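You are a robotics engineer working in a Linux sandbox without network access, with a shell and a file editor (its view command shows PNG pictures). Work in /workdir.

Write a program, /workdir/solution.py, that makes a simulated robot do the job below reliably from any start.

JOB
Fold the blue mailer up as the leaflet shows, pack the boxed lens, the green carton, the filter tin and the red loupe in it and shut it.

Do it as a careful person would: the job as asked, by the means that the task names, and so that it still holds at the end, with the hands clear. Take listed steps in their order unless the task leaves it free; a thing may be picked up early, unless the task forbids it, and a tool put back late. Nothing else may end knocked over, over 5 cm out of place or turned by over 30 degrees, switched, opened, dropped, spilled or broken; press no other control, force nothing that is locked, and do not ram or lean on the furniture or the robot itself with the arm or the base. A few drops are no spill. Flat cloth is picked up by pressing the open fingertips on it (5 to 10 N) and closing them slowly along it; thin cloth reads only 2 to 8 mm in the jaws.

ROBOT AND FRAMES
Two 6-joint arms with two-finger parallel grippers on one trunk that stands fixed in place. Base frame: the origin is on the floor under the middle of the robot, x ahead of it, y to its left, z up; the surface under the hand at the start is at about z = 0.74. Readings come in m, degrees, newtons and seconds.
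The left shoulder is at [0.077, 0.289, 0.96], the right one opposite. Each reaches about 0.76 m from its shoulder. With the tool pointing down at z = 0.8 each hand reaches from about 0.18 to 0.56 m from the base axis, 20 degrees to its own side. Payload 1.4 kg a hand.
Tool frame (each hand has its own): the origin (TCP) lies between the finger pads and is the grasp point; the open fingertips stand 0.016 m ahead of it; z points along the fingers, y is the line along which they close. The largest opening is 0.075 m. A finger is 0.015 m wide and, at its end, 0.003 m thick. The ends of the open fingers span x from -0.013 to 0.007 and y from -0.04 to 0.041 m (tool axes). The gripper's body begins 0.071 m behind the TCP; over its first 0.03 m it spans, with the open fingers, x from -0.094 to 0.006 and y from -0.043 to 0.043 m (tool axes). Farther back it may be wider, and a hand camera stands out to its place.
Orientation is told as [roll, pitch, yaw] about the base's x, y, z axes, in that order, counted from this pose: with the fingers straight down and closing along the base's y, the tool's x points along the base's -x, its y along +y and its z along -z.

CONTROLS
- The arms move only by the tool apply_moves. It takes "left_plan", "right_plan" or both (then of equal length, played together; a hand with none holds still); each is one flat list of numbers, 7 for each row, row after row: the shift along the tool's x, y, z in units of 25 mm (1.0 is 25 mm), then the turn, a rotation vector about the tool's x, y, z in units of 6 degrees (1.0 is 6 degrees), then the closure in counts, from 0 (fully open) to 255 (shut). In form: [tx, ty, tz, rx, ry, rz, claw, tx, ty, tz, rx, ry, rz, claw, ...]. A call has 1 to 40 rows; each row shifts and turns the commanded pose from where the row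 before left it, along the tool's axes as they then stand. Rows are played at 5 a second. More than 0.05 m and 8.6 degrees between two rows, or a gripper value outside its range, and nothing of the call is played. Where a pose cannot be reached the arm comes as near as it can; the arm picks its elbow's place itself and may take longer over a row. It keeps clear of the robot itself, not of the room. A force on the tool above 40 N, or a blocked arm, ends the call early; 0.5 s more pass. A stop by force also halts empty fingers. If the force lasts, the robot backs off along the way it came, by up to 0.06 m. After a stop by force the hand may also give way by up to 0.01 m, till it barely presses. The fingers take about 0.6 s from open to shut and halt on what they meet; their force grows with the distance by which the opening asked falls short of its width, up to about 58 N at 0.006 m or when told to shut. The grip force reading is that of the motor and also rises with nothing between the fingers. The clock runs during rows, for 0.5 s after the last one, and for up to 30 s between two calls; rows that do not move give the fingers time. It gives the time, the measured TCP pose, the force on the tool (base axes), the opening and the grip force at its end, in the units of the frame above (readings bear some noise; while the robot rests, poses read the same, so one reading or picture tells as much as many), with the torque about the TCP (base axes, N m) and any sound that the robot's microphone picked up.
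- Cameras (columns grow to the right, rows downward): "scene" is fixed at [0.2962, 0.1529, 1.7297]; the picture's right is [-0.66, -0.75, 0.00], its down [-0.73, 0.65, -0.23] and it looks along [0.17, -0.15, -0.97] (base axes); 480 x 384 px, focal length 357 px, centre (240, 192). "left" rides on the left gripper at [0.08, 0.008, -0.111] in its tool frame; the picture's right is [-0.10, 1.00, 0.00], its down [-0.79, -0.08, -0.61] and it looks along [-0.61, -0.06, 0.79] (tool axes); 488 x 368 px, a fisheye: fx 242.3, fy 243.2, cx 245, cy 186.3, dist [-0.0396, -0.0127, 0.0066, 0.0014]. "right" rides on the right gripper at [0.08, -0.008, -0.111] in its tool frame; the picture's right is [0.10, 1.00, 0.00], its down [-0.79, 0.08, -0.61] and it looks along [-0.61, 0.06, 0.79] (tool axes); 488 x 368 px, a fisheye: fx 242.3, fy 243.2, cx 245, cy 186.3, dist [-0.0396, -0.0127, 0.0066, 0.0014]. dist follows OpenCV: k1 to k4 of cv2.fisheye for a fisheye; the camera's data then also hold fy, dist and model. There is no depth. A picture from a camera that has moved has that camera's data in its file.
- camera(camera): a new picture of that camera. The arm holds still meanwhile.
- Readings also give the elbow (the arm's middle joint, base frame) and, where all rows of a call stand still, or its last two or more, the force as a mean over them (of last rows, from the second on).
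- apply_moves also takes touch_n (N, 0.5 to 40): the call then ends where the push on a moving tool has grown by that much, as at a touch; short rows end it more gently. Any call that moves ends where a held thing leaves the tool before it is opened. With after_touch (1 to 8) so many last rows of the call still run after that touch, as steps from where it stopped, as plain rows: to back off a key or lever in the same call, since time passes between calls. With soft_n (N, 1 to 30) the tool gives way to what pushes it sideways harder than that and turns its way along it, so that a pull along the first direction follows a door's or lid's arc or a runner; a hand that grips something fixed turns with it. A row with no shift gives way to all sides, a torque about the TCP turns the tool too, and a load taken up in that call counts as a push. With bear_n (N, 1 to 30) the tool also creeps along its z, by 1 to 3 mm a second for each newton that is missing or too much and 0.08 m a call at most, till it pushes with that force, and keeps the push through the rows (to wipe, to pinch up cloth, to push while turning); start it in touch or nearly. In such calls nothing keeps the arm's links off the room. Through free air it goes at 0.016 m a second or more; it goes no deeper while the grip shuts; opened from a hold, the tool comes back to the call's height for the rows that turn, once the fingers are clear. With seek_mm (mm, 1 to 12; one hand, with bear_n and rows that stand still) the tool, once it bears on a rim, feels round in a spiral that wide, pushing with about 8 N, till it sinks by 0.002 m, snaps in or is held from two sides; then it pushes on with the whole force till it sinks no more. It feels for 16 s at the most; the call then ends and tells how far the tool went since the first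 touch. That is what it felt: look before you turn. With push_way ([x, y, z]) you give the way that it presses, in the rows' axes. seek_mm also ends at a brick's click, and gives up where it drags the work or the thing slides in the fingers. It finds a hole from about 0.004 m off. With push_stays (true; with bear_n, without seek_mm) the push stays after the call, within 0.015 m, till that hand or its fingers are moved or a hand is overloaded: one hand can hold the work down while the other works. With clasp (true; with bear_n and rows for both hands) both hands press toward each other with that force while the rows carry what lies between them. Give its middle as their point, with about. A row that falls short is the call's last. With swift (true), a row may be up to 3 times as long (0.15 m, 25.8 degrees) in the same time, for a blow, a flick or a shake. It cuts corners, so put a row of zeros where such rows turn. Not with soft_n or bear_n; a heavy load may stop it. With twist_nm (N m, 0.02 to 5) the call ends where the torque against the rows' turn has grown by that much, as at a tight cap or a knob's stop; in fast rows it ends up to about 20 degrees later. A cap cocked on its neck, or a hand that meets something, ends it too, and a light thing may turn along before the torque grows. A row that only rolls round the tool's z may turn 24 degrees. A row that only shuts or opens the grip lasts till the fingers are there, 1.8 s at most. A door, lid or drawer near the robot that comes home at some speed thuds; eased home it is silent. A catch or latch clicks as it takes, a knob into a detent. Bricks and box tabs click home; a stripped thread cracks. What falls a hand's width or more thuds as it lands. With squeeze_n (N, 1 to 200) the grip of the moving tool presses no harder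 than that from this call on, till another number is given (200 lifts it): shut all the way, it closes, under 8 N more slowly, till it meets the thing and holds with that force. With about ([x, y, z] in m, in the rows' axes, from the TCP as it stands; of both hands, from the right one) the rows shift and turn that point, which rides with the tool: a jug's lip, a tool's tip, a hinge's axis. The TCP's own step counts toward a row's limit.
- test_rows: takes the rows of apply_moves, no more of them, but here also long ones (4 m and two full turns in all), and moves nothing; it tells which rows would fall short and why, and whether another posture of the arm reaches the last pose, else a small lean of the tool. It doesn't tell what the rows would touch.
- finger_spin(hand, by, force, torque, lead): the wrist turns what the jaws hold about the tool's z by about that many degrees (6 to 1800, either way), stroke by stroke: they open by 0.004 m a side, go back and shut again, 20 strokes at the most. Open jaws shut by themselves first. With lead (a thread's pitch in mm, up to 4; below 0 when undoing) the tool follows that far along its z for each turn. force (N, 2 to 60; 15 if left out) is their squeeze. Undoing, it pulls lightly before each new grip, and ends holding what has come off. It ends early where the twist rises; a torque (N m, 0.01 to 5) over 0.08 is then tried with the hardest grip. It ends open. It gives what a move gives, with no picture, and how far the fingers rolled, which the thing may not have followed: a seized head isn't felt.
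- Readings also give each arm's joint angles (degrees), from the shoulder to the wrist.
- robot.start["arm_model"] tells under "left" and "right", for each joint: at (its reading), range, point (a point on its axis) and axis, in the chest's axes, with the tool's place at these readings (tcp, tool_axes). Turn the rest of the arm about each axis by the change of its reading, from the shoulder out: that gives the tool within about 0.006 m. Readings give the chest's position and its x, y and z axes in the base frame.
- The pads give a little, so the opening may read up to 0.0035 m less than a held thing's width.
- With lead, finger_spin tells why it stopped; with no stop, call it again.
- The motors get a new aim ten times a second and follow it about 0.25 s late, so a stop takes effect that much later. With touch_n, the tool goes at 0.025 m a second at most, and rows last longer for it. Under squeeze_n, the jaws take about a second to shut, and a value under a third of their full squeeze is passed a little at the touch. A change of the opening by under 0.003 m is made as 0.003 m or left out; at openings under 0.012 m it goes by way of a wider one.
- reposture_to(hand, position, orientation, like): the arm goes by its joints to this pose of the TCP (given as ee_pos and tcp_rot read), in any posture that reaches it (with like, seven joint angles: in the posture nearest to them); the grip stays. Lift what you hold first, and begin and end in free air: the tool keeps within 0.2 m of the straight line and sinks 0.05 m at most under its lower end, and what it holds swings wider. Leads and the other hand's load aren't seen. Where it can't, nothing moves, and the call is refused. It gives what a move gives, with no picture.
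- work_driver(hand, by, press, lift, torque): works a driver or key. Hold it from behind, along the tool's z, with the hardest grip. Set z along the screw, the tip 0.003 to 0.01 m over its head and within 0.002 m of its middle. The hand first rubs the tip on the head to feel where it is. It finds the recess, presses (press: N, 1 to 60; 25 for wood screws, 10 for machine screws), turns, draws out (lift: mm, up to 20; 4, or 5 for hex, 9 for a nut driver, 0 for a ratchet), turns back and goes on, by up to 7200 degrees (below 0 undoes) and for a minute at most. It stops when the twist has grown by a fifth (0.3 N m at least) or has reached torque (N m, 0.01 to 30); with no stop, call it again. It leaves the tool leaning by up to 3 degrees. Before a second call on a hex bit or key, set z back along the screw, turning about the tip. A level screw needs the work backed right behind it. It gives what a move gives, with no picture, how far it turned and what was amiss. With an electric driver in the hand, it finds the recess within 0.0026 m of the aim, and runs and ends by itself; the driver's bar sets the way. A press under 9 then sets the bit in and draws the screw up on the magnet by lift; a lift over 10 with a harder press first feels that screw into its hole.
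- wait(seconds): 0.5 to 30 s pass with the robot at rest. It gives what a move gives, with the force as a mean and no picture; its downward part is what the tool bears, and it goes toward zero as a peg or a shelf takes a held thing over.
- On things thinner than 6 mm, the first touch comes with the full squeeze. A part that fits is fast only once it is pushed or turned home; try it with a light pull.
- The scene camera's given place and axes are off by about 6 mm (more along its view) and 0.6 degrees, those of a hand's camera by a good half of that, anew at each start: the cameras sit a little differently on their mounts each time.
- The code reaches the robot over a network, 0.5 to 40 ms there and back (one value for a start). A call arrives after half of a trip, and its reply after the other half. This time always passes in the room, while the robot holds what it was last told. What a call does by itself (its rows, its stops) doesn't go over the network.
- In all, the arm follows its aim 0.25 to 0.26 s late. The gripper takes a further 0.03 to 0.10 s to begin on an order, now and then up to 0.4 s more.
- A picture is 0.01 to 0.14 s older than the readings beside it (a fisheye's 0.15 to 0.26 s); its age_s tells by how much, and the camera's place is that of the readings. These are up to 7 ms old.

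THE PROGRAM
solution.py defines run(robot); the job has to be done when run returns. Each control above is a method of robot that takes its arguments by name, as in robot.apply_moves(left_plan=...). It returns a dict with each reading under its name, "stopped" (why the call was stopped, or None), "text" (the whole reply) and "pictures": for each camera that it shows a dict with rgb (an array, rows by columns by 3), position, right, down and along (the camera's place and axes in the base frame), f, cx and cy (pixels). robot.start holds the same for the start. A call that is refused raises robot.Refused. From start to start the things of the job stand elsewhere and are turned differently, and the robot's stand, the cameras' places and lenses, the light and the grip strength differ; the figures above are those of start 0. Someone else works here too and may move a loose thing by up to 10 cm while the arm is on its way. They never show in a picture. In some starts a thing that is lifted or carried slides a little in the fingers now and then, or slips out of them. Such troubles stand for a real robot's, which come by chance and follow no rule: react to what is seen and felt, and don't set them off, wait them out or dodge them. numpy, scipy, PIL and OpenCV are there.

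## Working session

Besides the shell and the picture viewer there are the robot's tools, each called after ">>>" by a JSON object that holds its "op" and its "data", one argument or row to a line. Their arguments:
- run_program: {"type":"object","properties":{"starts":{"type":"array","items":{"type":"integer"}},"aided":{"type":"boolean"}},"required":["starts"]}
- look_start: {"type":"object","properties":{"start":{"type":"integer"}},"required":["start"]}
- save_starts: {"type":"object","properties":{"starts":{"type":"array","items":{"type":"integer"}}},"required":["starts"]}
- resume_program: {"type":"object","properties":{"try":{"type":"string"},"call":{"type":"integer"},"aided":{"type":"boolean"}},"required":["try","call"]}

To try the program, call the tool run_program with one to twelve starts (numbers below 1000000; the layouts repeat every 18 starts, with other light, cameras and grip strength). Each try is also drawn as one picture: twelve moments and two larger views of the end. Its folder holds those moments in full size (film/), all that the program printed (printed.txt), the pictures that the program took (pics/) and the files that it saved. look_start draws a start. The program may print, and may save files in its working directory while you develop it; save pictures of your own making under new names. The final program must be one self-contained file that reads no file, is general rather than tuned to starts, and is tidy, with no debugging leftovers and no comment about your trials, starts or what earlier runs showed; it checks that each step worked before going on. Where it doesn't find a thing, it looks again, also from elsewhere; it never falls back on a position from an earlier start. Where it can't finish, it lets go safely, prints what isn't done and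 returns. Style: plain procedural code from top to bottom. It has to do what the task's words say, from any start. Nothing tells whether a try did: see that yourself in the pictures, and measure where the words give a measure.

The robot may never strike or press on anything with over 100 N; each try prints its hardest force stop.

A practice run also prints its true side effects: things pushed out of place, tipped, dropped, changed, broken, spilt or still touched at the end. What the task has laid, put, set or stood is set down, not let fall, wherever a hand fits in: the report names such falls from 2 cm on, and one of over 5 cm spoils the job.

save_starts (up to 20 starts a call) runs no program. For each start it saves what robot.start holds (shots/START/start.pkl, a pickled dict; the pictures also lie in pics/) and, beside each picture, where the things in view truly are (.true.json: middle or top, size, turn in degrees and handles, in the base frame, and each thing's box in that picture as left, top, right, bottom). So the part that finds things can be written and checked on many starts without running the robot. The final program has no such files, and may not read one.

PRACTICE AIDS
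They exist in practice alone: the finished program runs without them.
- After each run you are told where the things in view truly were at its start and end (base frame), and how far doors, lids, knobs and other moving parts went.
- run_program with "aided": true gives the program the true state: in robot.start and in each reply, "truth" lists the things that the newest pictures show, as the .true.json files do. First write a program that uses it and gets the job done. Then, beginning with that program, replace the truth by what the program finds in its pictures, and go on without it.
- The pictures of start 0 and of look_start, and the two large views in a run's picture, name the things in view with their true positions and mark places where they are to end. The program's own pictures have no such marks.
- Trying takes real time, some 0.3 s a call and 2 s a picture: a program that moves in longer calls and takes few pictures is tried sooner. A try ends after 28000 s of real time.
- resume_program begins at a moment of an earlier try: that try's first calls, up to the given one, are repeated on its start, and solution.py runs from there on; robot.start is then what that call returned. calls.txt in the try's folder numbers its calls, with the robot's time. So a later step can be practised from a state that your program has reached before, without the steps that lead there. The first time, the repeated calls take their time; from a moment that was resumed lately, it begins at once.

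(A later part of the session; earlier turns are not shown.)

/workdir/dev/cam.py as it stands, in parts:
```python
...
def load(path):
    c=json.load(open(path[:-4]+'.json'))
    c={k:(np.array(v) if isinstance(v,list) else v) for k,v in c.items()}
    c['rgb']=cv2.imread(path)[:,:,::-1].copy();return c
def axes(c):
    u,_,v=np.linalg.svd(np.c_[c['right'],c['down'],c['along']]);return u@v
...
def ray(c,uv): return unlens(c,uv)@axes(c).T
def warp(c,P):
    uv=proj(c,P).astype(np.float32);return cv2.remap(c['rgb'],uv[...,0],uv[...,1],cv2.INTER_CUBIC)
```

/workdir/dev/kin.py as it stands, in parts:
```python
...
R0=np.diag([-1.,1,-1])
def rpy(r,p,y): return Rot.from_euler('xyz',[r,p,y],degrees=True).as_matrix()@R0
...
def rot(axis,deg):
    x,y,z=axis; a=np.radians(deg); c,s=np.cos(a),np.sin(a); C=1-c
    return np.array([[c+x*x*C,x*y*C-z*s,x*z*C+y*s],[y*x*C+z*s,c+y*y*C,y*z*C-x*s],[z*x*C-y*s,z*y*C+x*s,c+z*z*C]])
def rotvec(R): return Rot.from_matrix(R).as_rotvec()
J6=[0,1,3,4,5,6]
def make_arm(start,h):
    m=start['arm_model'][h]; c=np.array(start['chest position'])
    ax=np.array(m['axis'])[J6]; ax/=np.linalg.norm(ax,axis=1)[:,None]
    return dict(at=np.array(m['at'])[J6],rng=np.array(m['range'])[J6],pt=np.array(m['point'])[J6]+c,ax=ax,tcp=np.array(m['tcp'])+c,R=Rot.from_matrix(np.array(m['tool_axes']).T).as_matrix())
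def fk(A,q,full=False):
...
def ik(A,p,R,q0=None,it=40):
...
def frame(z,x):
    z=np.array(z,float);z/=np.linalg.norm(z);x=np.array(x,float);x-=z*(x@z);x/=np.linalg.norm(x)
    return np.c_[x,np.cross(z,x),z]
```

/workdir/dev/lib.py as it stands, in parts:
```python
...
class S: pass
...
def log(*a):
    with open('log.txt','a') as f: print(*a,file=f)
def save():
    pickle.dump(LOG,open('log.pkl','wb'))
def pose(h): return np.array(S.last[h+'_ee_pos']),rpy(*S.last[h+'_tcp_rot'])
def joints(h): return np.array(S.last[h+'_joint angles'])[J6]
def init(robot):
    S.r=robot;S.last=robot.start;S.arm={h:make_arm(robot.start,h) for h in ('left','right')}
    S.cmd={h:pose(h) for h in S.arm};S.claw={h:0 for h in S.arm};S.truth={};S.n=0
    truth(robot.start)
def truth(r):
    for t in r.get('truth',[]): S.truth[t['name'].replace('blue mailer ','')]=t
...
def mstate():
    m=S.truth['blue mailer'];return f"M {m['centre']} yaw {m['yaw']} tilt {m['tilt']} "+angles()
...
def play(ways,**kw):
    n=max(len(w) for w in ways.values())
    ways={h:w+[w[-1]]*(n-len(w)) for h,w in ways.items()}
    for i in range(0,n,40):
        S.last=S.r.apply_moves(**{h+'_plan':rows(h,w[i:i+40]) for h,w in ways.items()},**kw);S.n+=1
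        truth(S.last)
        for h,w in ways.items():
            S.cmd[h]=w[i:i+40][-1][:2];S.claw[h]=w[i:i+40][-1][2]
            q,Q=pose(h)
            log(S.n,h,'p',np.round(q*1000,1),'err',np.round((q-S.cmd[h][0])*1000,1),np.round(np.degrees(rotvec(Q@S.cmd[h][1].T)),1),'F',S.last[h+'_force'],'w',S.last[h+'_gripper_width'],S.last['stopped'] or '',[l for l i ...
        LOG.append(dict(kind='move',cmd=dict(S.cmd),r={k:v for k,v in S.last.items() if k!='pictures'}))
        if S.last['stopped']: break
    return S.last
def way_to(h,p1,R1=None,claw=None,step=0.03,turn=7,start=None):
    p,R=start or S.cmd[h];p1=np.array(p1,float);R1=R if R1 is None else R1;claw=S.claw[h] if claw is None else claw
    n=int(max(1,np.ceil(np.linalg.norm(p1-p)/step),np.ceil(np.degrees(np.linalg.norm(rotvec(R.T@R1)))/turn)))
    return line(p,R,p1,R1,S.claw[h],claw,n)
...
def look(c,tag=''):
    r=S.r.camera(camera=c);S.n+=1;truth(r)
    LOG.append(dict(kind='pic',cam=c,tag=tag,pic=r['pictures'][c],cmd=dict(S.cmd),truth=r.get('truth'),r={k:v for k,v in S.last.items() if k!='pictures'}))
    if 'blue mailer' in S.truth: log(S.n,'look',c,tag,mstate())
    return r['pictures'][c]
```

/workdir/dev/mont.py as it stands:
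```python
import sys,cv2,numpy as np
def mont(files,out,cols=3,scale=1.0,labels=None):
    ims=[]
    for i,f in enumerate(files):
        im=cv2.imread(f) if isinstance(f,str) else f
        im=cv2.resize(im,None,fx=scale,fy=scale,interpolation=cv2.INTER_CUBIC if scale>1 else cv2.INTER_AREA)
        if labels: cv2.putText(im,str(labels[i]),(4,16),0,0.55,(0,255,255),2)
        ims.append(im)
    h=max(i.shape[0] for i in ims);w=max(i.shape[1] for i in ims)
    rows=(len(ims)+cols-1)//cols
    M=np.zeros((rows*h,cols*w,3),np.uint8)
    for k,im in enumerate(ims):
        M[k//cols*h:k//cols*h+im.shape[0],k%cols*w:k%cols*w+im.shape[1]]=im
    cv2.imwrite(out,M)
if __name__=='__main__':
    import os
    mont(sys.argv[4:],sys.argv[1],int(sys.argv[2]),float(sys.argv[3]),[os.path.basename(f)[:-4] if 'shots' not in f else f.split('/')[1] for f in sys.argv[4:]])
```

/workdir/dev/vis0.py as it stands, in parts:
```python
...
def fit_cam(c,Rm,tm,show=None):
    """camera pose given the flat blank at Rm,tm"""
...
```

```bash
cd /workdir; cat > dev/cal.py <<'E'
import numpy as np
from kin import *
from scipy.optimize import least_squares
NP=60
PRI=np.r_[[2.]*6,[0.5]*3,[0.25]*15,[3.]*3,[1.]*15,[0.1,0.15,0.15,0.5,0.5,0.5],[0.4]*3,[3.]*3,[0.3]*3,[1.0]*3]
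def grav(A,q):
    p,R,J,P=fk(A,q,True)
    pts=[(P[1]+P[2])/2,(P[2]+P[3])/2,P[4],p-0.11*R[:,2]-0.04*R[:,0]];g=np.zeros(6)
    for c,m,f in zip(pts,[1.0,0.9,0.4,0.75],[1,2,3,5]):
        d=c-P[:f+1];g[:f+1]+=-9.81*m*(d[:,1]*J[3,:f+1]-d[:,0]*J[4,:f+1])
    return g
def bend(A,x):
    B=dict(A);ax=A['ax']+np.cross(np.radians(x[6:24].reshape(6,3)),A['ax'])
    r=np.cumsum(np.radians(x[6:24].reshape(6,3)),0);B['ax']=np.array([Rot.from_rotvec(r[i]).apply(A['ax'][i]) for i in range(6)])
    pt=A['pt'].copy();d=x[24:42].reshape(6,3)*1e-3;pt[0]+=d[0]
    for i in range(1,6): pt[i]=pt[i-1]+Rot.from_rotvec(r[i-1]).apply(A['pt'][i]-A['pt'][i-1])+d[i]
    B['pt']=pt;B['tcp']=pt[5]+Rot.from_rotvec(r[5]).apply(A['tcp']-A['pt'][5])+A['R']@x[57:60]*1e-3
    B['R']=Rot.from_rotvec(r[5]).as_matrix()@A['R']@Rot.from_rotvec(np.radians(x[54:57])).as_matrix()
    B['off']=x[:6];B['sag']=x[42:48]+[0,0.06,0.06,0.7,0.7,0.7];B['nom']=A
    B['mR']=Rot.from_rotvec(np.radians(x[48:51])).as_matrix();B['mt']=x[51:54]*1e-3
    return B
def true_fk(B,q,g=None): return fk(B,q+B['off']+B['sag']*(grav(B['nom'],q) if g is None else g))
def true_ik(B,p,R,q0=None):
    C=dict(B);C['rng']=B['rng']+B['off'][:,None]
    qt,e=ik(C,p,R,None if q0 is None else q0+B['off'])
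    q=qt-B['off'];q=qt-B['off']-B['sag']*grav(B['nom'],q)
    return q,e
def calibrate(A,E):
    Q=[ik(A,d['p'],d['R'],d['q'])[0] for d in E];G=[grav(A,q) for q in Q]
    def res(x):
        B=bend(A,x);out=[]
        for d,q,g in zip(E,Q,G):
            p,R=true_fk(B,q,g)
            Rc=R@B['mR']@d['R'].T@d['Rn'];tc=p+R@(d['R'].T@(d['tn']-d['p'])+B['mt'])
            a=rotvec(d['Rc']@Rc.T);b=d['tc']-tc+np.cross(a,d['p']-d['tn'])
            out.append(np.r_[np.degrees(a)/0.17,b/0.0007])
        return np.r_[np.ravel(out),x/PRI]
    r=least_squares(res,np.zeros(NP),method='lm',max_nfev=400)
    return bend(A,r.x),r.x,r.fun[:6*len(E)].reshape(-1,6).std(0)*[.17,.17,.17,.7,.7,.7]
E
cat >> dev/lib.py <<'E'
# ---- calibrated layer
from cal import *
BAND=np.array([0.25,0.75,0.55,0.45,0.45,0.35])
def use_cal(B):
    S.cal=B;S.q={h:ik(S.arm[h],*pose(h),joints(h))[0] for h in B};S.dir={h:np.zeros(6) for h in B};S.aim={h:where(h) for h in B}
def qread(h): return ik(S.arm[h],*pose(h),joints(h))[0]
def where(h): return true_fk(S.cal[h],qread(h))
def to_cmd(h,way,ff=1.0):
    out=[]
    for p,R,c in way:
        q,e=true_ik(S.cal[h],p,R,S.q[h])
        if e>2e-3: log('UNREACH',h,p,q,e)
        S.dir[h]=np.clip(S.dir[h]+(q-S.q[h])/0.15,-1,1);S.q[h]=q
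        A=S.arm[h];out.append((*fk(A,np.clip(q+ff*BAND*S.dir[h],A['rng'][:,0]+.5,A['rng'][:,1]-.5)),c));S.aim[h]=(p,R)
    return out
def tplay(ways,ff=1.0,**kw):
    r=play({h:to_cmd(h,w,ff) for h,w in ways.items()},**kw)
    for h in ways:
        p,R=where(h);log('    true',h[0],np.round(p*1000,1),'err',np.round((p-S.aim[h][0])*1000,1),np.round(np.degrees(rotvec(R@S.aim[h][1].T)),1))
    return r
def tline(h,p1,R1=None,claw=None,step=0.03,turn=6,start=None): return way_to(h,p1,R1,claw,step,turn,start or S.aim[h])
def tgo(h,p1,R1=None,claw=None,step=0.03,turn=6,ff=1.0,**kw): return tplay({h:tline(h,p1,R1,claw,step,turn)},ff,**kw)
def tjway(h,p1,R1,claw=None):
    B=S.cal[h];q0=S.q[h];q1,e=true_ik(B,np.array(p1,float),R1);assert e<1e-3,('unreachable',h,p1,q1,e)
    claw=S.claw[h] if claw is None else claw;n=1
    while True:
        w=[true_fk(B,q0+(q1-q0)*k/n) for k in range(n+1)]
        if all(np.linalg.norm(a[0]-b[0])<0.033 and np.degrees(np.linalg.norm(rotvec(a[1].T@b[1])))<6.5 for a,b in zip(w,w[1:])): break
        n+=1
    return [(p,R,claw) for p,R in w[1:]]
def tjgo(h,p1,R1,claw=None): return tplay({h:tjway(h,p1,R1,claw)})
E
cat > dev/t.py <<'E'
import sys,pickle,time;sys.path.insert(0,'/workdir/dev')
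from lib import *
st=pickle.load(open('/workdir/shots/7/start.pkl','rb'))
D=pickle.load(open('dev/cal7.pkl','rb'));C={}
for h in ('right','left'):
    t=time.time();B,x,rms=calibrate(make_arm(st,h),[d for d in D if d['h']==h]);print(rms,x[:6],x[42:60],time.time()-t);C[h]=B
pickle.dump(C,open('dev/B7.pkl','wb'))
E
python3 dev/t.py
cat > solution.py <<'E'
import sys;sys.path.insert(0,'/workdir/dev')
from lib import *
def run(robot):
  init(robot);use_cal(pickle.load(open('/workdir/dev/B7.pkl','rb')))
  try:
    for h,o,s in (('right','left',-1),('left','right',1)):
        tjgo(o,[0.25,-s*0.42,0.95],rpy(0,0,-s*20))
        for claw,(r,pt),xy in [(255,(0,0),(0.40,-0.045)),(255,(0,0),(0.44,-0.045+s*0.175)),(0,(0,0),(0.40,-0.045)),(255,(30,0),(0.40,-0.045)),(255,(-45,0),(0.40,-0.045)),(255,(0,-25),(0.40,-0.045)),(255,(0,25),(0.36,-0.045)),(0,(40,0),(0.40,-0.045))]:
            R=rpy(0,0,-s*(45 if xy[0]<0.43 else 70))@R0@rpy(r,pt,0)
            tip=np.array([0,0 if claw or not r else -0.038,0.01])
            p=np.r_[xy,0.742]-R@tip
            log('----',h,claw,r,pt,xy)
            tjgo(h,p+[0,0,0.04],R,claw)
            tgo(h,p+[0,0,0.012],step=0.01);look(h,'free')
            tgo(h,p+[0,0,-0.008],step=0.004);look(h,f'touch {claw} {r} {pt} {xy[0]}')
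            if not r and not pt: tgo(h,p+[0,0,-0.018],step=0.004);look(h,f'press {claw} {r} {pt} {xy[0]}')
            tgo(h,p+[0,0,0.05])
  finally: save()
E
```

```text
[0.109 0.156 0.149 0.545 0.995 0.397] [ 0.124  1.493 -0.308  2.626 -0.052  1.555] [ 0.    -0.098 -0.117  0.053 -0.148  0.001  0.226  0.008 -0.031 -0.959  2.498  1.515  0.167  0.007  0.016 -0.108  0.277  0.168] 1.8002758026123047
[0.147 0.152 0.155 0.647 0.47  0.577] [ 0.235 -0.074  0.277 -2.161  0.769 -1.322] [ 0.    -0.012 -0.008 -0.035 -0.034  0.056 -0.04  -0.075 -0.013  3.201  1.79  -0.522  0.009 -0.098  0.016  0.355  0.201 -0.054] 1.773402214050293
```

>>> {"op": "run_program", "data": {
  "starts": [7],
  "aided": true
}}

```text
start 7: the program crashed; ended at 43 s after 43 calls; force stops 0; side effects: none; picture: runs/005_start7/film.png
truly, at the start (base frame, m): blue mailer middle [0.346, -0.045, 0.741], turned -90.0 degrees; boxed lens middle [0.488, 0.225, 0.753], turned 117.0 degrees; blue mailer inside top [0.35, -0.045, 0.743], turned -90.0 degrees; green carton middle [0.392, 0.282, 0.751], turned 154.0 degrees; filter tin middle [0.4, -0.363, 0.75], turned -111.0 degrees; red loupe middle [0.481, -0.302, 0.754], turned 150.0 degrees; blue mailer right inner wall middle [0.345, -0.232, 0.741], turned to 0.0 degrees (shut 90.0, open 0.0); blue mailer right wall top middle [0.345, -0.2, 0.741], turned to 0.0 degrees (shut 90.0, open 0.0); blue mailer right outer wall middle [0.346, -0.168, 0.741], turned to -0.0 degrees (shut 90.0, open 0.0); blue mailer right back ear middle [0.432, -0.162, 0.741], turned to 0.0 degrees (shut 90.0, open 0.0); blue mailer right front ear middle [0.259, -0.161, 0.741], turned to -0.0 degrees (shut 90.0, open 0.0); blue mailer right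 lid wing middle [0.521, -0.149, 0.741], turned to 0.0 degrees (shut 90.0, open 0.0); blue mailer left front ear middle [0.26, 0.071, 0.741], turned to -0.0 degrees (shut 90.0, open 0.0); blue mailer left outer wall middle [0.347, 0.077, 0.741], turned to -0.0 degrees (shut 90.0, open 0.0); blue mailer left wall top middle [0.347, 0.11, 0.741], turned to 0.0 degrees (shut 90.0, open 0.0); blue mailer back wall middle [0.434, -0.046, 0.741], turned to -0.0 degrees (shut 90.0, open 0.0)
truly, at the end (base frame, m): blue mailer middle [0.346, -0.045, 0.741], turned -90.0 degrees; boxed lens middle [0.488, 0.225, 0.753], turned 117.0 degrees; blue mailer inside top [0.35, -0.045, 0.743], turned -90.0 degrees; green carton middle [0.392, 0.282, 0.751], turned 154.0 degrees; filter tin middle [0.4, -0.363, 0.75], turned -111.0 degrees; red loupe middle [0.481, -0.302, 0.754], turned 150.0 degrees; blue mailer back wall middle [0.434, -0.046, 0.741], turned to -0.0 degrees (shut 90.0, open 0.0); blue mailer right back ear middle [0.432, -0.162, 0.742], turned to 0.0 degrees (shut 90.0, open 0.0); blue mailer left back ear middle [0.433, 0.07, 0.742], turned to 0.0 degrees (shut 90.0, open 0.0); blue mailer lid middle [0.521, -0.046, 0.741], turned to -0.0 degrees (shut 90.0, open 0.0); blue mailer right outer wall middle [0.346, -0.168, 0.742], turned to 0.0 degrees (shut 90.0, open 0.0); blue mailer left outer wall middle [0.347, 0.077, 0.742], turned to 0.0 degrees (shut 90.0, open 0.0); blue mailer front wall middle [0.258, -0.045, 0.742], turned to 0.0 degrees (shut 90.0, open 0.0); blue mailer right wall top middle [0.345, -0.2, 0.742], turned to 0.0 degrees (shut 90.0, open 0.0); blue mailer left wall top middle [0.347, 0.11, 0.742], turned to -0.0 degrees (shut 90.0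, open 0.0); blue mailer right lid wing middle [0.521, -0.149, 0.741], turned to 0.0 degrees (shut 90.0, open 0.0)
truly, parts that move: blue mailer right inner wall turns from 90 (shut) to 0 (open) degrees: 0 at the start, 0 to 0 on the way, -0 at the end; blue mailer right wall top turns from 90 (shut) to 0 (open) degrees: 0 at the start, 0 to 0 on the way, 0 at the end; blue mailer right outer wall turns from 90 (shut) to 0 (open) degrees: -0 at the start, -0 to -0 on the way, 0 at the end; blue mailer right back ear turns from 90 (shut) to 0 (open) degrees: 0 at the start, 0 to 0 on the way, 0 at the end; blue mailer right front ear turns from 90 (shut) to 0 (open) degrees: -0 at the start, -0 to -0 on the way, -0 at the end; blue mailer right lid wing turns from 90 (shut) to 0 (open) degrees: 0 at the start, 0 to 0 on the way, 0 at the end; blue mailer left front ear turns from 90 (shut) to 0 (open) degrees: -0 at the start, -0 to -0 on the way, -0 at the end; blue mailer left outer wall turns from 90 (shut) to 0 (open) degrees: -0 at the start, -0 to -0 on the way, 0 at the end
Traceback (most recent call last):
  File "solution.py", line 13, in run
    tjgo(h,p+[0,0,0.04],R,claw)
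    ~~~~^^^^^^^^^^^^^^^^^^^^^^^
  File "/workdir/dev/lib.py", line 95, in tjgo
    def tjgo(h,p1,R1,claw=None): return tplay({h:tjway(h,p1,R1,claw)})
                                                 ~~~~~^^^^^^^^^^^^^^
  File "/workdir/dev/lib.py", line 88, in tjway
    B=S.cal[h];q0=S.q[h];q1,e=true_ik(B,np.array(p1,float),R1);assert e<1e-3,('unreachable',h,p1,q1,e)
                                                                      ^^^^^^
AssertionError: ('unreachable', 'right', array([ 0.363, -0.042,  0.791]), array([42.771, 85.374, 14.337, 88.022, 90.469, -3.741]), np.float64(0.05243611957324753))
```

```bash
cd /workdir; cat > dev/t.py <<'E'
import sys,pickle;sys.path.insert(0,'/workdir/dev')
from lib import *
from vis0 import *
L=pickle.load(open('runs/005_start7/log.pkl','rb'));C=pickle.load(open('dev/B7.pkl','rb'))
Rm=rot([0,0,1],-90.28);tm=np.array([.346,-.0453,.7415])
for e in L:
    if e['kind']!='pic': continue
    c=e['pic'];h=e['cam'];B=C[h];p=np.array(e['r'][h+'_ee_pos']);R=rpy(*e['r'][h+'_tcp_rot'])
    Rc,tc,n,med,H=fit_cam(c,Rm,tm)
    Rt=Rc@(B['mR']@R.T@axes(c)).T;pt=tc-Rt@(R.T@(c['position']-p)+B['mt'])
    q=ik(B['nom'],p,R,np.array(e['r'][h+'_joint angles'])[J6])[0];pk,Rk=true_fk(B,q)
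    print(e['tag'].ljust(22),n,'vis z',round(pt[2]*1000,1),'vis-kin',np.round((pt-pk)*1000,1),np.round(np.degrees(rotvec(Rt@Rk.T)),1),'down in tool',np.round(-Rt[2],2),'F',e['r'][h+'_force'],'cmd-read',np.round((e['cmd'][h][0]-p)*1000,1))
E
python3 dev/t.py; grep true runs/005_start7/log.txt | head -24 | cut -c1-100
```

```text
free                   214 vis z 766.2 vis-kin [ 1.  -1.1  2.7] [ 0.1  0.  -0.2] down in tool [ 0. -0.  1.] F [-0.4, 0.5, 0.4] cmd-read [-3.8 -2.4 -7. ]
touch 255 0 0 0.4      208 vis z 756.6 vis-kin [ 1.3 -1.4  0.7] [ 0.1  0.2 -0.1] down in tool [-0. -0.  1.] F [-0.5, -0.1, 6.6] cmd-read [ -3.5  -2.2 -19.3]
press 255 0 0 0.4      205 vis z 756.7 vis-kin [ 0.9 -1.4  1.5] [ 0.1  0.1 -0.2] down in tool [0. 0. 1.] F [0.2, -0.7, 10.8] cmd-read [ -3.7  -1.9 -28.6]
free                   212 vis z 765.7 vis-kin [0.4 1.  1.3] [ 0.2 -0.  -0. ] down in tool [-0.  0.  1.] F [0.6, 0.7, 0.2] cmd-read [-2.2 -3.  -6.8]
touch 255 0 0 0.44     216 vis z 753.4 vis-kin [0.  0.9 0.3] [ 0.2 -0.1  0. ] down in tool [-0.    0.01  1.  ] F [-0.7, 0.6, 5.7] cmd-read [ -3.1  -2.9 -15.5]
press 255 0 0 0.44     213 vis z 753.7 vis-kin [0.2 0.9 1.6] [ 0.2 -0.1  0. ] down in tool [-0.    0.01  1.  ] F [-2.6, 0.2, 10.8] cmd-read [ -3.3  -2.9 -24.5]
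free                   178 vis z 765.2 vis-kin [ 0.1 -0.4  1.8] [-0.  -0.2 -0.1] down in tool [0. 0. 1.] F [-0.2, 0.6, 0.9] cmd-read [-2.  -2.6 -6.9]
touch 0 0 0 0.4        175 vis z 756.9 vis-kin [ 0.2 -0.6  1. ] [-0.1 -0.1 -0.1] down in tool [-0.  0.  1.] F [-0.2, -1.0, 7.2] cmd-read [ -1.5  -2.2 -19.4]
press 0 0 0 0.4        177 vis z 756.9 vis-kin [ 0.1 -0.2  1.7] [-0.1 -0.2 -0. ] down in tool [-0.  0.  1.] F [-0.1, -0.8, 8.6] cmd-read [ -1.9  -2.  -28.7]
free                   162 vis z 765.5 vis-kin [2.  1.  2.2] [0.1 0.  0.2] down in tool [ 0.   -0.5   0.87] F [-1.0, -1.4, -0.1] cmd-read [-0.6 -1.8 -7.8]
touch 255 30 0 0.4     159 vis z 754.7 vis-kin [0.3 1.  0.4] [-0.   0.3  0.2] down in tool [-0.01 -0.51  0.86] F [-1.0, -0.8, 4.0] cmd-read [ -0.   -1.1 -18.5]
free                   112 vis z 760.9 vis-kin [3.  5.7 0.7] [-1.6  0.8 -2.1] down in tool [-0.04  0.71  0.7 ] F [-0.1, 0.5, 0.1] cmd-read [ 1.3 -0.9 -5.3]
touch 255 -45 0 0.4    109 vis z 752.7 vis-kin [ 1.9  5.4 -0.2] [-1.8  0.9 -2. ] down in tool [-0.04  0.73  0.68] F [-0.6, -1.1, 3.1] cmd-read [  2.1   2.6 -15.5]
free                   186 vis z 766.5 vis-kin [1.5 0.1 3.2] [ 0.3 -0.2  0.3] down in tool [0.42 0.   0.91] F [-0.4, -0.1, 1.2] cmd-read [ 0.5 -2.9 -7.3]
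touch 255 0 -25 0.4    176 vis z 757.9 vis-kin [ 1.4 -0.5  1.9] [ 0.3 -0.2  0.3] down in tool [0.42 0.   0.91] F [-3.6, -2.7, 9.2] cmd-read [  0.1  -3.  -19.9]
    true l [251.9 421.8 948.8] err [ 1.9  1.9 -1.2] [-0.  -0.1 -0.1]
    true r [400.8 -45.3 790.5] err [ 0.7 -0.3 -1.5] [-0.1 -0.  -0.2]
    true r [400.5 -44.9 763.5] err [ 0.5  0.1 -0.5] [-0.1 -0.   0.3]
    true r [399.9 -45.  755.9] err [-0.1 -0.  11.9] [-0.1 -0.1  0.3]
    true r [399.9 -45.4 755.2] err [-0.1 -0.4 21.2] [-0.2 -0.2  0.3]
    true r [400.4 -44.9 802.6] err [0.4 0.1 0.6] [-0.3 -0.   0.3]
    true r [ 440.3 -219.6  791.2] err [ 0.3  0.4 -0.8] [-0.3 -0.1  0.1]
    true r [ 439.  -221.1  764.4] err [-1.  -1.1  0.4] [-0.3 -0.1 -0.1]
    true r [ 439.5 -221.2  753.1] err [-0.5 -1.2  9.1] [-0.3 -0.2 -0.1]
    true r [ 439.6 -221.1  752.1] err [-0.4 -1.1 18.1] [-0.4 -0.2 -0.1]
    true r [ 439.2 -221.7  803.9] err [-0.8 -1.7  1.9] [-0.4 -0.2 -0.1]
    true r [395.8 -44.  790.9] err [-4.2  0.9 -1.1] [-0.4  0.2  0.2]
    true r [396.9 -42.6 763.4] err [-3.1  2.4 -0.6] [-0.1 -0.1 -0.1]
    true r [396.1 -43.  755.9] err [-3.9  2.  11.9] [-0.3  0.1 -0.1]
    true r [396.4 -43.2 755.2] err [-3.6  1.8 21.2] [-0.   0.2 -0.1]
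    true r [395.7 -44.2 802.4] err [-4.3  0.8  0.4] [-0.1  0.2 -0.1]
    true r [401.2 -49.2 791.3] err [-2.4 -0.6  0.7] [-0.1 -0.  -0.1]
    true r [401.4 -49.  763.4] err [-2.2 -0.5  0.7] [-0.1 -0.2 -0.1]
    true r [400.5 -49.5 754.2] err [-3.  -0.9 11.6] [ 0.3  0.5 -0.3]
    true r [401.8 -49.9 803.8] err [-1.7 -1.3  3.1] [ 0.4  0.3 -0. ]
    true r [392.7 -40.  789.2] err [-2.3 -0.   0.1] [-0.2  0.2 -0.1]
    true r [391.3 -40.8 760.2] err [-3.7 -0.8 -0.8] [-0.3  0.4 -0.1]
    true r [393.5 -39.7 753. ] err [-1.5  0.3 11.9] [-1.  -0.5  0.2]
    true r [393.9 -40.4 800.7] err [-1.1 -0.4  1.6] [-0.6 -0.7  0.2]
```

```bash
cd /workdir; cat >> dev/lib.py <<'E'
TIPZ=0.0135
def mframe():
    m=S.truth['blue mailer'];return rot([0,0,1],m['yaw']),np.r_[m['centre'][:2],0.74]
def M(x,y,z=0.):
    R,t=S.M;return t+R@np.array([x,y,z])/1000
def Md(x,y,z=0.): return S.M[0]@np.array([x,y,z],float)
def width(claw): return 0.075*(1-claw/255)
def tipgo(h,p,R=None,claw=None,side=0,joint=False,**kw):
    R=S.aim[h][1] if R is None else R;c=S.claw[h] if claw is None else claw
    t=p-R@[0,side*(width(c)/2+0.0015),TIPZ]
    return tjgo(h,t,R,claw) if joint else tgo(h,t,R,claw,**kw)
def tip(h,side=0):
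    p,R=where(h);return p+R@[0,side*(S.last[h+'_gripper_width']/2+0.0015),TIPZ]
def inM(p): return np.round(S.M[0].T@(p-S.M[1])*1000,1)
def lean(d,tilt,fin):
    """tool pointing down and, by tilt, along d; fin = way its -x side faces"""
    z=np.array(d)*np.sin(np.radians(tilt))+np.array([0,0,-np.cos(np.radians(tilt))]);return frame(z,-np.array(fin,float))
E
cat > solution.py <<'E'
import sys;sys.path.insert(0,'/workdir/dev')
from lib import *
def run(robot):
  init(robot);use_cal(pickle.load(open('/workdir/dev/B7.pkl','rb')));S.M=mframe()
  try:
    tipgo('left',M(-40,0,50),rpy(0,0,-20),255,joint=True)
    tipgo('left',M(-40,0,-14),step=0.008)
    h='right'
    for name,y,edge,claw,tilt,press in [('right front ear',-85,145,255,45,4),('right back ear',85,145,120,45,4),('right inner wall',0,215,255,50,4)]:
        S.M=mframe();R=lean(Md(-1,0),tilt,Md(0,1));side=0 if claw==255 else -1
        log('-----',name)
        tipgo(h,M(edge+12,y,50),R,claw,side,joint=True)
        tipgo(h,M(edge+12,y,-press),side=side,step=0.008)
        for x,z in [(2,-press),(-4,-press),(-10,-press),(-16,-press),(-22,6)]:
            tipgo(h,M(edge+x,y,z),side=side,step=0.003);look('scene');log('TIP',inM(tip(h,side)),S.last[h+'_force'],mstate())
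        look(h)
        tipgo(h,M(edge+12,y,6),side=side,step=0.01)
        tipgo(h,M(edge+12,y,60),side=side);look('scene');log('TIP out',mstate())
  finally: save()
E
```

```text
(no output)
```

>>> {"op": "run_program", "data": {
  "starts": [7],
  "aided": true
}}

```text
start 7: the program ran to its end; ended at 40 s after 50 calls; force stops 0; side effects: mailer is still touched; picture: runs/006_start7/film.png
truly, at the start (base frame, m): blue mailer middle [0.346, -0.045, 0.741], turned -90.0 degrees; boxed lens middle [0.488, 0.225, 0.753], turned 117.0 degrees; blue mailer inside top [0.35, -0.045, 0.743], turned -90.0 degrees; green carton middle [0.392, 0.282, 0.751], turned 154.0 degrees; filter tin middle [0.4, -0.363, 0.75], turned -111.0 degrees; red loupe middle [0.481, -0.302, 0.754], turned 150.0 degrees; blue mailer right inner wall middle [0.345, -0.232, 0.741], turned to 0.0 degrees (shut 90.0, open 0.0); blue mailer right wall top middle [0.345, -0.2, 0.741], turned to 0.0 degrees (shut 90.0, open 0.0); blue mailer right outer wall middle [0.346, -0.168, 0.741], turned to -0.0 degrees (shut 90.0, open 0.0); blue mailer right back ear middle [0.432, -0.162, 0.741], turned to 0.0 degrees (shut 90.0, open 0.0); blue mailer right front ear middle [0.259, -0.161, 0.741], turned to -0.0 degrees (shut 90.0, open 0.0); blue mailer right lid wing middle [0.521, -0.149, 0.741], turned to 0.0 degrees (shut 90.0, open 0.0); blue mailer left front ear middle [0.26, 0.071, 0.741], turned to -0.0 degrees (shut 90.0, open 0.0); blue mailer left outer wall middle [0.347, 0.077, 0.741], turned to -0.0 degrees (shut 90.0, open 0.0); blue mailer left wall top middle [0.347, 0.11, 0.741], turned to 0.0 degrees (shut 90.0, open 0.0); blue mailer back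 wall middle [0.434, -0.046, 0.741], turned to -0.0 degrees (shut 90.0, open 0.0)
truly, at the end (base frame, m): blue mailer middle [0.346, -0.045, 0.741], turned -90.0 degrees; boxed lens middle [0.488, 0.225, 0.753], turned 117.0 degrees; blue mailer inside top [0.35, -0.045, 0.743], turned -90.0 degrees; green carton middle [0.392, 0.282, 0.751], turned 154.0 degrees; filter tin middle [0.4, -0.363, 0.75], turned -111.0 degrees; red loupe middle [0.481, -0.302, 0.754], turned 150.0 degrees; blue mailer left outer wall middle [0.347, 0.077, 0.741], turned to 0.0 degrees (shut 90.0, open 0.0); blue mailer front wall middle [0.258, -0.045, 0.741], turned to 0.0 degrees (shut 90.0, open 0.0); blue mailer back wall middle [0.434, -0.046, 0.741], turned to 0.0 degrees (shut 90.0, open 0.0); blue mailer left wall top middle [0.347, 0.11, 0.741], turned to -0.0 degrees (shut 90.0, open 0.0); blue mailer left front ear middle [0.26, 0.071, 0.741], turned to 0.0 degrees (shut 90.0, open 0.0); blue mailer left back ear middle [0.433, 0.07, 0.741], turned to 0.0 degrees (shut 90.0, open 0.0); blue mailer right inner wall middle [0.345, -0.232, 0.741], turned to 0.0 degrees (shut 90.0, open 0.0); blue mailer right wall top middle [0.345, -0.2, 0.741], turned to 0.0 degrees (shut 90.0, open 0.0); blue mailer left inner wall middle [0.347, 0.141, 0.741], turned to -0.0 degrees (shut 90.0, open 0.0); blue mailer right outer wall middle [0.346, -0.168, 0.741], turned to -0.0 degrees (shut 90.0, open 0.0)
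truly, parts that move: blue mailer right inner wall turns from 90 (shut) to 0 (open) degrees: 0 at the start, 0 to 0 on the way, 0 at the end; blue mailer right wall top turns from 90 (shut) to 0 (open) degrees: 0 at the start, 0 to 0 on the way, 0 at the end; blue mailer right outer wall turns from 90 (shut) to 0 (open) degrees: -0 at the start, -0 to -0 on the way, -0 at the end; blue mailer right back ear turns from 90 (shut) to 0 (open) degrees: 0 at the start, 0 to 0 on the way, -0 at the end; blue mailer right front ear turns from 90 (shut) to 0 (open) degrees: -0 at the start, -0 to -0 on the way, -0 at the end; blue mailer right lid wing turns from 90 (shut) to 0 (open) degrees: 0 at the start, 0 to 0 on the way, 0 at the end; blue mailer left front ear turns from 90 (shut) to 0 (open) degrees: -0 at the start, -0 to -0 on the way, 0 at the end; blue mailer left outer wall turns from 90 (shut) to 0 (open) degrees: -0 at the start, -0 to -0 on the way, 0 at the end
```

```bash
cd /workdir; grep -E "TIP|---|UNRE" runs/006*/log.txt | cut -c1-170;  python3 dev/mont.py view/a.png 3 1 $(ls runs/006*/pics/*right.png | tail -3)
```

```text
----- right front ear
TIP [147.6 -89.6  50.8] [0.7, -0.3, -0.5] M [0.346, -0.045, 0.741] yaw -90.0 tilt 0 
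TIP [141.  -89.9  51. ] [0.5, -0.2, 1.1] M [0.346, -0.045, 0.741] yaw -90.0 tilt 0 
TIP [134.6 -89.5  51.5] [0.7, -0.1, -0.8] M [0.346, -0.045, 0.741] yaw -90.0 tilt 0 
TIP [128.7 -90.4  51.4] [1.2, -0.3, 0.1] M [0.346, -0.045, 0.741] yaw -90.0 tilt 0 
TIP [123.  -93.8  61.1] [0.1, 0.6, -1.0] M [0.346, -0.045, 0.741] yaw -90.0 tilt 0 
TIP out M [0.346, -0.045, 0.741] yaw -90.0 tilt 0 
----- right back ear
TIP [146.9  78.6  45.5] [1.5, 0.0, 0.1] M [0.346, -0.045, 0.741] yaw -90.0 tilt 0 
TIP [140.5  78.7  45.3] [0.9, -0.1, -0.5] M [0.346, -0.045, 0.741] yaw -90.0 tilt 0 
TIP [135.1  78.7  45.3] [0.0, 0.1, 0.1] M [0.346, -0.045, 0.741] yaw -90.0 tilt 0 
TIP [129.6  78.6  45.6] [0.9, 0.2, -0.2] M [0.346, -0.045, 0.741] yaw -90.0 tilt 0 
TIP [123.4  74.8  54.1] [1.7, -0.3, -0.7] M [0.346, -0.045, 0.741] yaw -90.0 tilt 0 
TIP out M [0.346, -0.045, 0.741] yaw -90.0 tilt 0 
----- right inner wall
TIP [217.3  -6.6  49.1] [0.9, -1.3, -0.1] M [0.346, -0.045, 0.741] yaw -90.0 tilt 0 
TIP [212.4  -6.3  49.6] [1.4, 0.4, -0.9] M [0.346, -0.045, 0.741] yaw -90.0 tilt 0 
TIP [206.1  -6.7  50.6] [-0.4, 0.0, -1.0] M [0.346, -0.045, 0.741] yaw -90.0 tilt 0 
TIP [199.6  -7.3  50. ] [0.4, -1.3, -0.1] M [0.346, -0.045, 0.741] yaw -90.0 tilt 0 
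TIP [194.2  -6.9  59.1] [1.6, -1.4, 0.6] M [0.346, -0.045, 0.741] yaw -90.0 tilt 0 
TIP out M [0.346, -0.045, 0.741] yaw -90.0 tilt 0 
```

View /workdir/view/a.png

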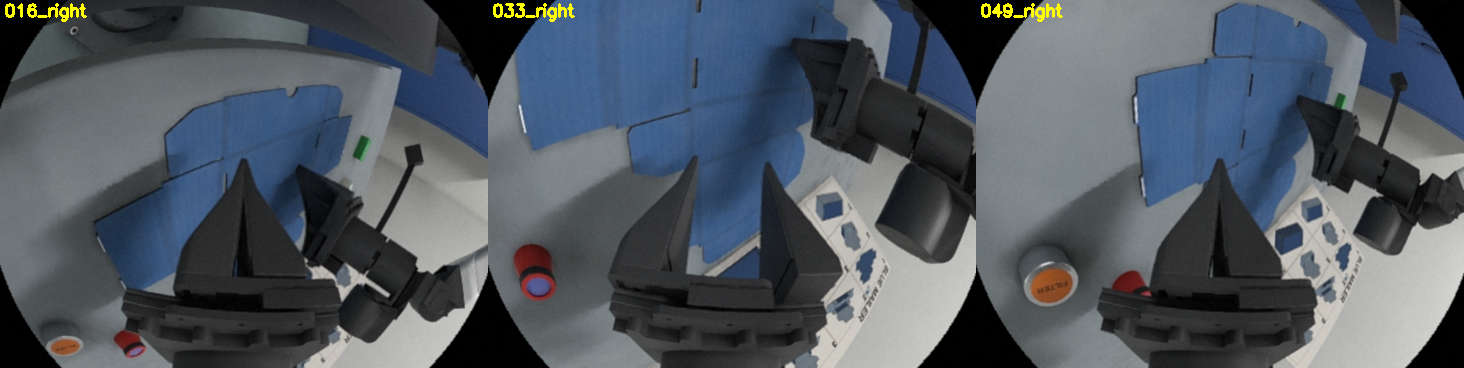

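```bash
cd /workdir; head -14 runs/006*/log.txt | cut -c1-200; python3 - <<'E'
import pickle,glob
L=pickle.load(open(glob.glob('runs/006*/log.pkl')[0],'rb'))
for e in L[2:4]: print([l for l in e['r']['text'].split('\n') if 'left_' not in l])
E
```

```text
1 left p [344.9  -1.1 806.8] err [-1.5  4.4  3.6] [ 0.4 -0.1  0.4] F [-1.1, 0.7, 0.0] w 0.0  
    true l [344.4  -4.4 803.6] err [-1.5  0.5  0.1] [-0.1  0.  -0.2]
2 left p [345.   -2.  760.1] err [ 3.7 -1.3 24.7] [-0.3 -0.6  0.3] F [-0.5, 0.4, 8.6] w 0.0  
    true l [344.5  -5.1 757.1] err [-1.6 -0.1 17.6] [ 0.   0.3 -0.3]
----- right front ear
3 right p [ 260.3 -211.9  796.8] err [ 4.8 -0.6  1.7] [-1.6  0.3  0.2] F [-0.7, 0.1, -0.5] w 0.0  
    true r [ 261.8 -211.8  798.6] err [ 0.8 -0.3 -0.9] [-1.1  0.8  0.2]
4 right p [ 259.9 -212.5  796.6] err [-3.6 -0.2 54.4] [-1.5  1.3  0. ] F [0.3, -0.4, 0.3] w 0.0  ["right hand out of reach, approached as far as the arm can: row 1 (row 1: the arm would meet the robot
    true r [ 261.4 -212.4  798.4] err [ 0.4 -0.9 52.8] [-1.1  0.7  0.1]
5 right p [ 255.2 -201.5  799.1] err [-4.8 -2.3 51.9] [-1.3  1.8 -0.1] F [0.7, -0.3, -0.5] w 0.0  
    true r [ 256.6 -202.   800.5] err [-4.4 -0.4 55. ] [-0.9  1.3 -0.1]
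6 look scene  M [0.346, -0.045, 0.741] yaw -90.0 tilt 0 
TIP [147.6 -89.6  50.8] [0.7, -0.3, -0.5] M [0.346, -0.045, 0.741] yaw -90.0 tilt 0 
7 right p [ 255.  -194.4  799.6] err [-5.  -1.6 52. ] [-1.4  1.8 -0.2] F [0.5, -0.2, 1.1] w 0.0  
['time: 6.6', 'right_ee_pos: [0.2603, -0.2119, 0.7968]', 'right_tcp_rot: [43.6, -3.3, 1.1]', 'right_force: [-0.7, 0.1, -0.5]', 'right_ft_torque: [-0.05, 0.05, -0.01]', 'right_gripper_width: 0.0', 'right_grip_force: 36.5', 'right_joint angles: [-6.1, 20.3, 0.0, 141.5, 21.7, 46.5, -9.9]', 'right_elbow: [0.1711, -0.312, 1.2082]', "right joints allow a turn about the tool's z of: [130.0, 0.0]", 'chest position: [-0.0002, 0.0001, 0.96]', 'chest axes: [[1.0, 0.0, 0.0001], [0.0, 1.0, 0.0], [-0.0001, 0.0, 1.0]]']
['time: 7.4', 'right_ee_pos: [0.2599, -0.2125, 0.7966]', 'right_tcp_rot: [43.5, -3.4, 1.0]', 'right_force: [0.3, -0.4, 0.3]', 'right_ft_torque: [0.02, 0.02, -0.02]', 'right_gripper_width: 0.0', 'right_grip_force: 37.1', 'right_joint angles: [-6.3, 20.3, 0.0, 141.5, 21.8, 46.5, -10.1]', 'right_elbow: [0.1711, -0.312, 1.2082]', "right hand out of reach, approached as far as the arm can: row 1 (row 1: the arm would meet the robot's body; short by 0.008 m and 0.0 degrees)", "right joints allow a turn about the tool's z of: [130.0, 0.0]", 'chest position: [-0.0002, 0.0001, 0.96]', 'chest axes: [[1.0, 0.0, 0.0001], [0.0, 1.0, 0.0], [-0.0001, 0.0, 1.0]]']
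```

```bash
cd /workdir; cat > dev/t.py <<'E'
import sys,pickle;sys.path.insert(0,'/workdir/dev')
from lib import *
from cam import *
from mont import mont
res=0.004
Y,X=np.meshgrid(np.arange(0.65,-0.65,-res),np.arange(0.95,0.0,-res))
ims=[]
for s in range(18):
    c=load(f'shots/{s}/pics/000_scene.png')
    o=warp(c,np.stack([X,Y,X*0+.74],-1))[:,:,::-1].copy()
    for x in np.arange(0,1,.1):
        for y in np.arange(-.6,.61,.1): cv2.circle(o,(int(round((.65-y)/res)),int(round((.95-x)/res))),3 if abs(x-.4)+abs(y)<1e-6 else 1,(0,0,255),-1)
    ims.append(o)
mont(ims,'view/a.png',5,1,list(range(18)))
for s,pts in ((2,[(140,75),(200,62),(262,305),(186,323)]),(8,[(290,325),(255,381)]),(5,[(40,368),(85,255)])):
    c=load(f'shots/{s}/pics/000_scene.png');d=ray(c,pts)
    for z in (0.86,0.9): print(s,z,np.round(c['position']+d*((z-c['position'][2])/d[:,2])[:,None],3)[:,:2].tolist())
E
python3 dev/t.py
```

```text
2 0.86 [[-0.073, 0.434], [0.147, 0.435], [0.156, -0.424], [-0.078, -0.419]]
2 0.9 [[-0.064, 0.405], [0.146, 0.405], [0.155, -0.417], [-0.069, -0.413]]
8 0.86 [[0.147, -0.439], [-0.0, -0.449]]
8 0.9 [[0.145, -0.434], [0.004, -0.443]]
5 0.86 [[-0.069, 0.437], [0.205, 0.423]]
5 0.9 [[-0.063, 0.424], [0.203, 0.41]]
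```

View /workdir/view/a.png

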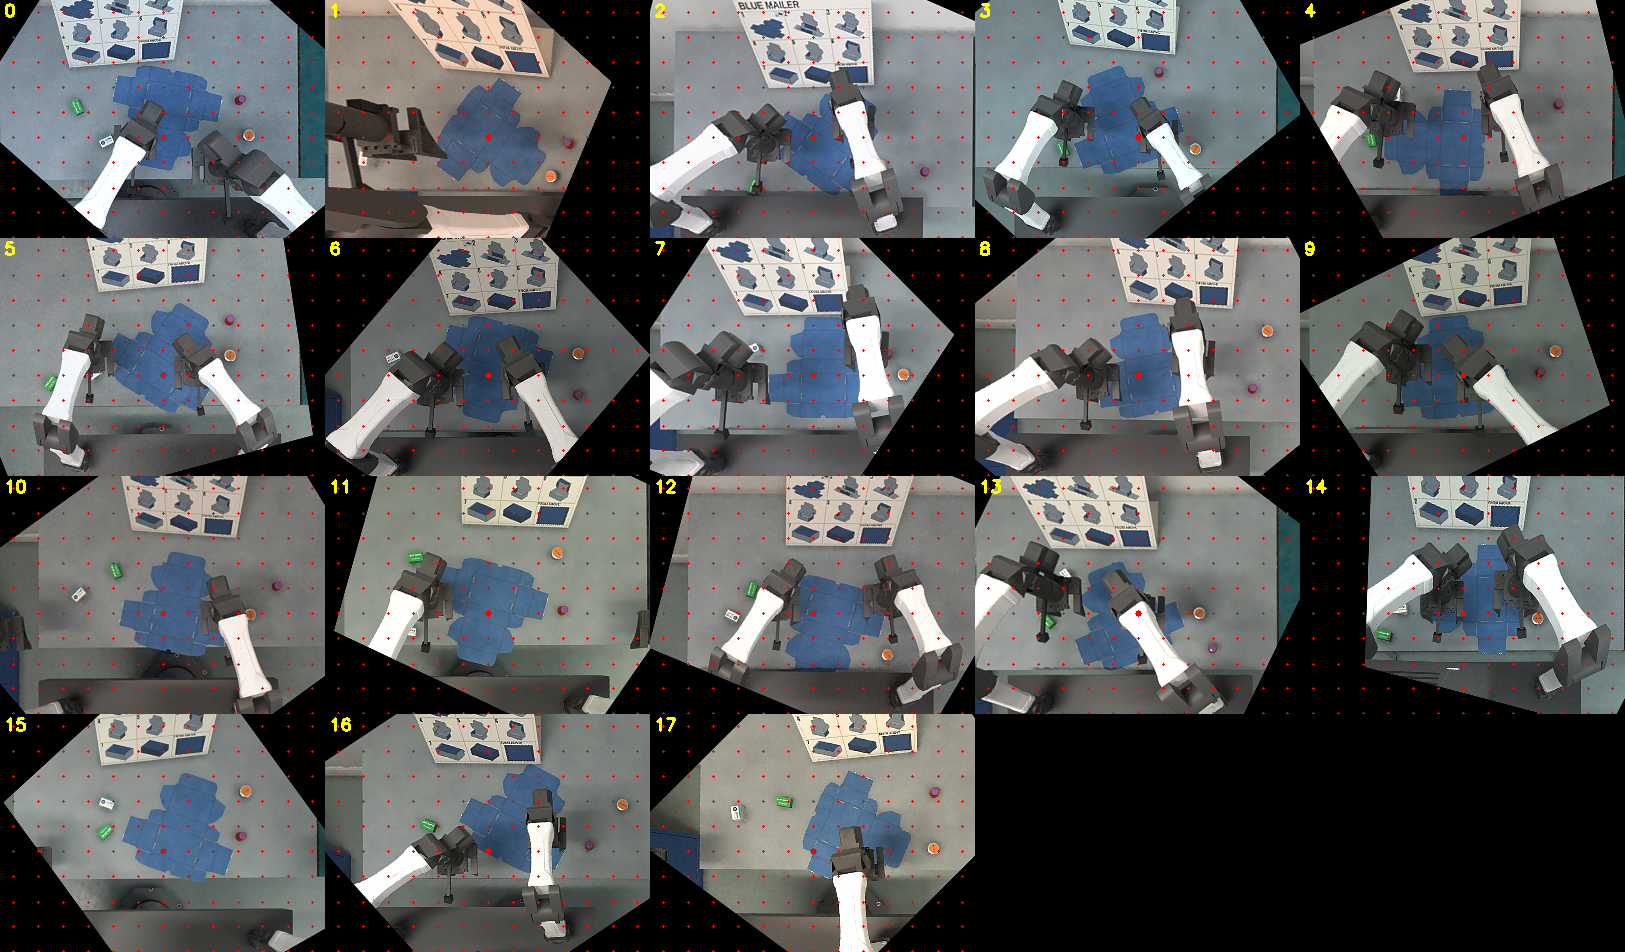

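```bash
cd /workdir; python3 - <<'E'
s=open('dev/lib.py').read()
s=s.replace("        if S.last['stopped']: break\n","        if 'out of reach' in S.last['text']: raise RuntimeError([l for l in S.last['text'].split('\\n') if 'reach' in l])\n        if S.last['stopped']: break\n")
open('dev/lib.py','w').write(s)
s=open('solution.py').read()
s=s.replace("[('right front ear',-85,145,255,45,4),('right back ear',85,145,120,45,4),('right inner wall',0,215,255,50,4)]","[('right back ear',85,145,255,45,6),('right inner wall',0,215,120,45,6),('wing',185,131,120,35,6)]")
open('solution.py','w').write(s)
E
```

```text
(no output)
```

>>> {"op": "run_program", "data": {
  "starts": [7],
  "aided": true
}}

```text
start 7: the program ran to its end; ended at 41 s after 50 calls; force stops 0; side effects: mailer is still touched; picture: runs/007_start7/film.png
truly, at the start (base frame, m): blue mailer middle [0.346, -0.045, 0.741], turned -90.0 degrees; boxed lens middle [0.488, 0.225, 0.753], turned 117.0 degrees; blue mailer inside top [0.35, -0.045, 0.743], turned -90.0 degrees; green carton middle [0.392, 0.282, 0.751], turned 154.0 degrees; filter tin middle [0.4, -0.363, 0.75], turned -111.0 degrees; red loupe middle [0.481, -0.302, 0.754], turned 150.0 degrees; blue mailer right inner wall middle [0.345, -0.232, 0.741], turned to 0.0 degrees (shut 90.0, open 0.0); blue mailer right wall top middle [0.345, -0.2, 0.741], turned to 0.0 degrees (shut 90.0, open 0.0); blue mailer right outer wall middle [0.346, -0.168, 0.741], turned to -0.0 degrees (shut 90.0, open 0.0); blue mailer right back ear middle [0.432, -0.162, 0.741], turned to 0.0 degrees (shut 90.0, open 0.0); blue mailer right front ear middle [0.259, -0.161, 0.741], turned to -0.0 degrees (shut 90.0,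 open 0.0); blue mailer right lid wing middle [0.521, -0.149, 0.741], turned to 0.0 degrees (shut 90.0, open 0.0); blue mailer left front ear middle [0.26, 0.071, 0.741], turned to -0.0 degrees (shut 90.0, open 0.0); blue mailer left outer wall middle [0.347, 0.077, 0.741], turned to -0.0 degrees (shut 90.0, open 0.0); blue mailer left wall top middle [0.347, 0.11, 0.741], turned to 0.0 degrees (shut 90.0, open 0.0); blue mailer back wall middle [0.434, -0.046, 0.741], turned to -0.0 degrees (shut 90.0, open 0.0)
truly, at the end (base frame, m): blue mailer middle [0.349, -0.043, 0.741], turned -88.0 degrees; boxed lens middle [0.488, 0.225, 0.753], turned 117.0 degrees; blue mailer inside top [0.353, -0.043, 0.743], turned -88.0 degrees; green carton middle [0.392, 0.282, 0.751], turned 154.0 degrees; filter tin middle [0.4, -0.363, 0.75], turned -111.0 degrees; red loupe middle [0.481, -0.302, 0.754], turned 150.0 degrees; blue mailer left outer wall middle [0.343, 0.079, 0.742], turned to 0.0 degrees (shut 90.0, open 0.0); blue mailer right lid wing middle [0.529, -0.139, 0.741], turned to -0.0 degrees (shut 90.0, open 0.0); blue mailer front wall middle [0.261, -0.047, 0.742], turned to 0.0 degrees (shut 90.0, open 0.0); blue mailer back wall middle [0.437, -0.04, 0.741], turned to 0.0 degrees (shut 90.0, open 0.0); blue mailer left wall top middle [0.342, 0.111, 0.742], turned to -0.0 degrees (shut 90.0, open 0.0); blue mailer left front ear middle [0.257, 0.069, 0.742], turned to 0.0 degrees (shut 90.0, open 0.0); blue mailer left back ear middle [0.43, 0.076, 0.742], turned to 0.0 degrees (shut 90.0, open 0.0); blue mailer right back ear middle [0.44, -0.156, 0.742], turned to 0.3 degrees (shut 90.0, open 0.0); blue mailer left inner wall middle [0.341, 0.143, 0.742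], turned to -0.0 degrees (shut 90.0, open 0.0); blue mailer lid middle [0.523, -0.036, 0.742], turned to -0.0 degrees (shut 90.0, open 0.0)
truly, parts that move: blue mailer right inner wall turns from 90 (shut) to 0 (open) degrees: 0 at the start, 0 to 0 on the way, 0 at the end; blue mailer right wall top turns from 90 (shut) to 0 (open) degrees: 0 at the start, 0 to 0 on the way, -0 at the end; blue mailer right outer wall turns from 90 (shut) to 0 (open) degrees: -0 at the start, -0 to -0 on the way, 0 at the end; blue mailer right back ear turns from 90 (shut) to 0 (open) degrees: 0 at the start, 0 to 0.3 on the way, 0.3 at the end; blue mailer right front ear turns from 90 (shut) to 0 (open) degrees: -0 at the start, -0 to -0 on the way, 0 at the end; blue mailer right lid wing turns from 90 (shut) to 0 (open) degrees: 0 at the start, 0 to 0.4 on the way, -0 at the end; blue mailer left front ear turns from 90 (shut) to 0 (open) degrees: -0 at the start, -0 to -0 on the way, 0 at the end; blue mailer left outer wall turns from 90 (shut) to 0 (open) degrees: -0 at the start, -0 to -0 on the way, 0 at the end
```

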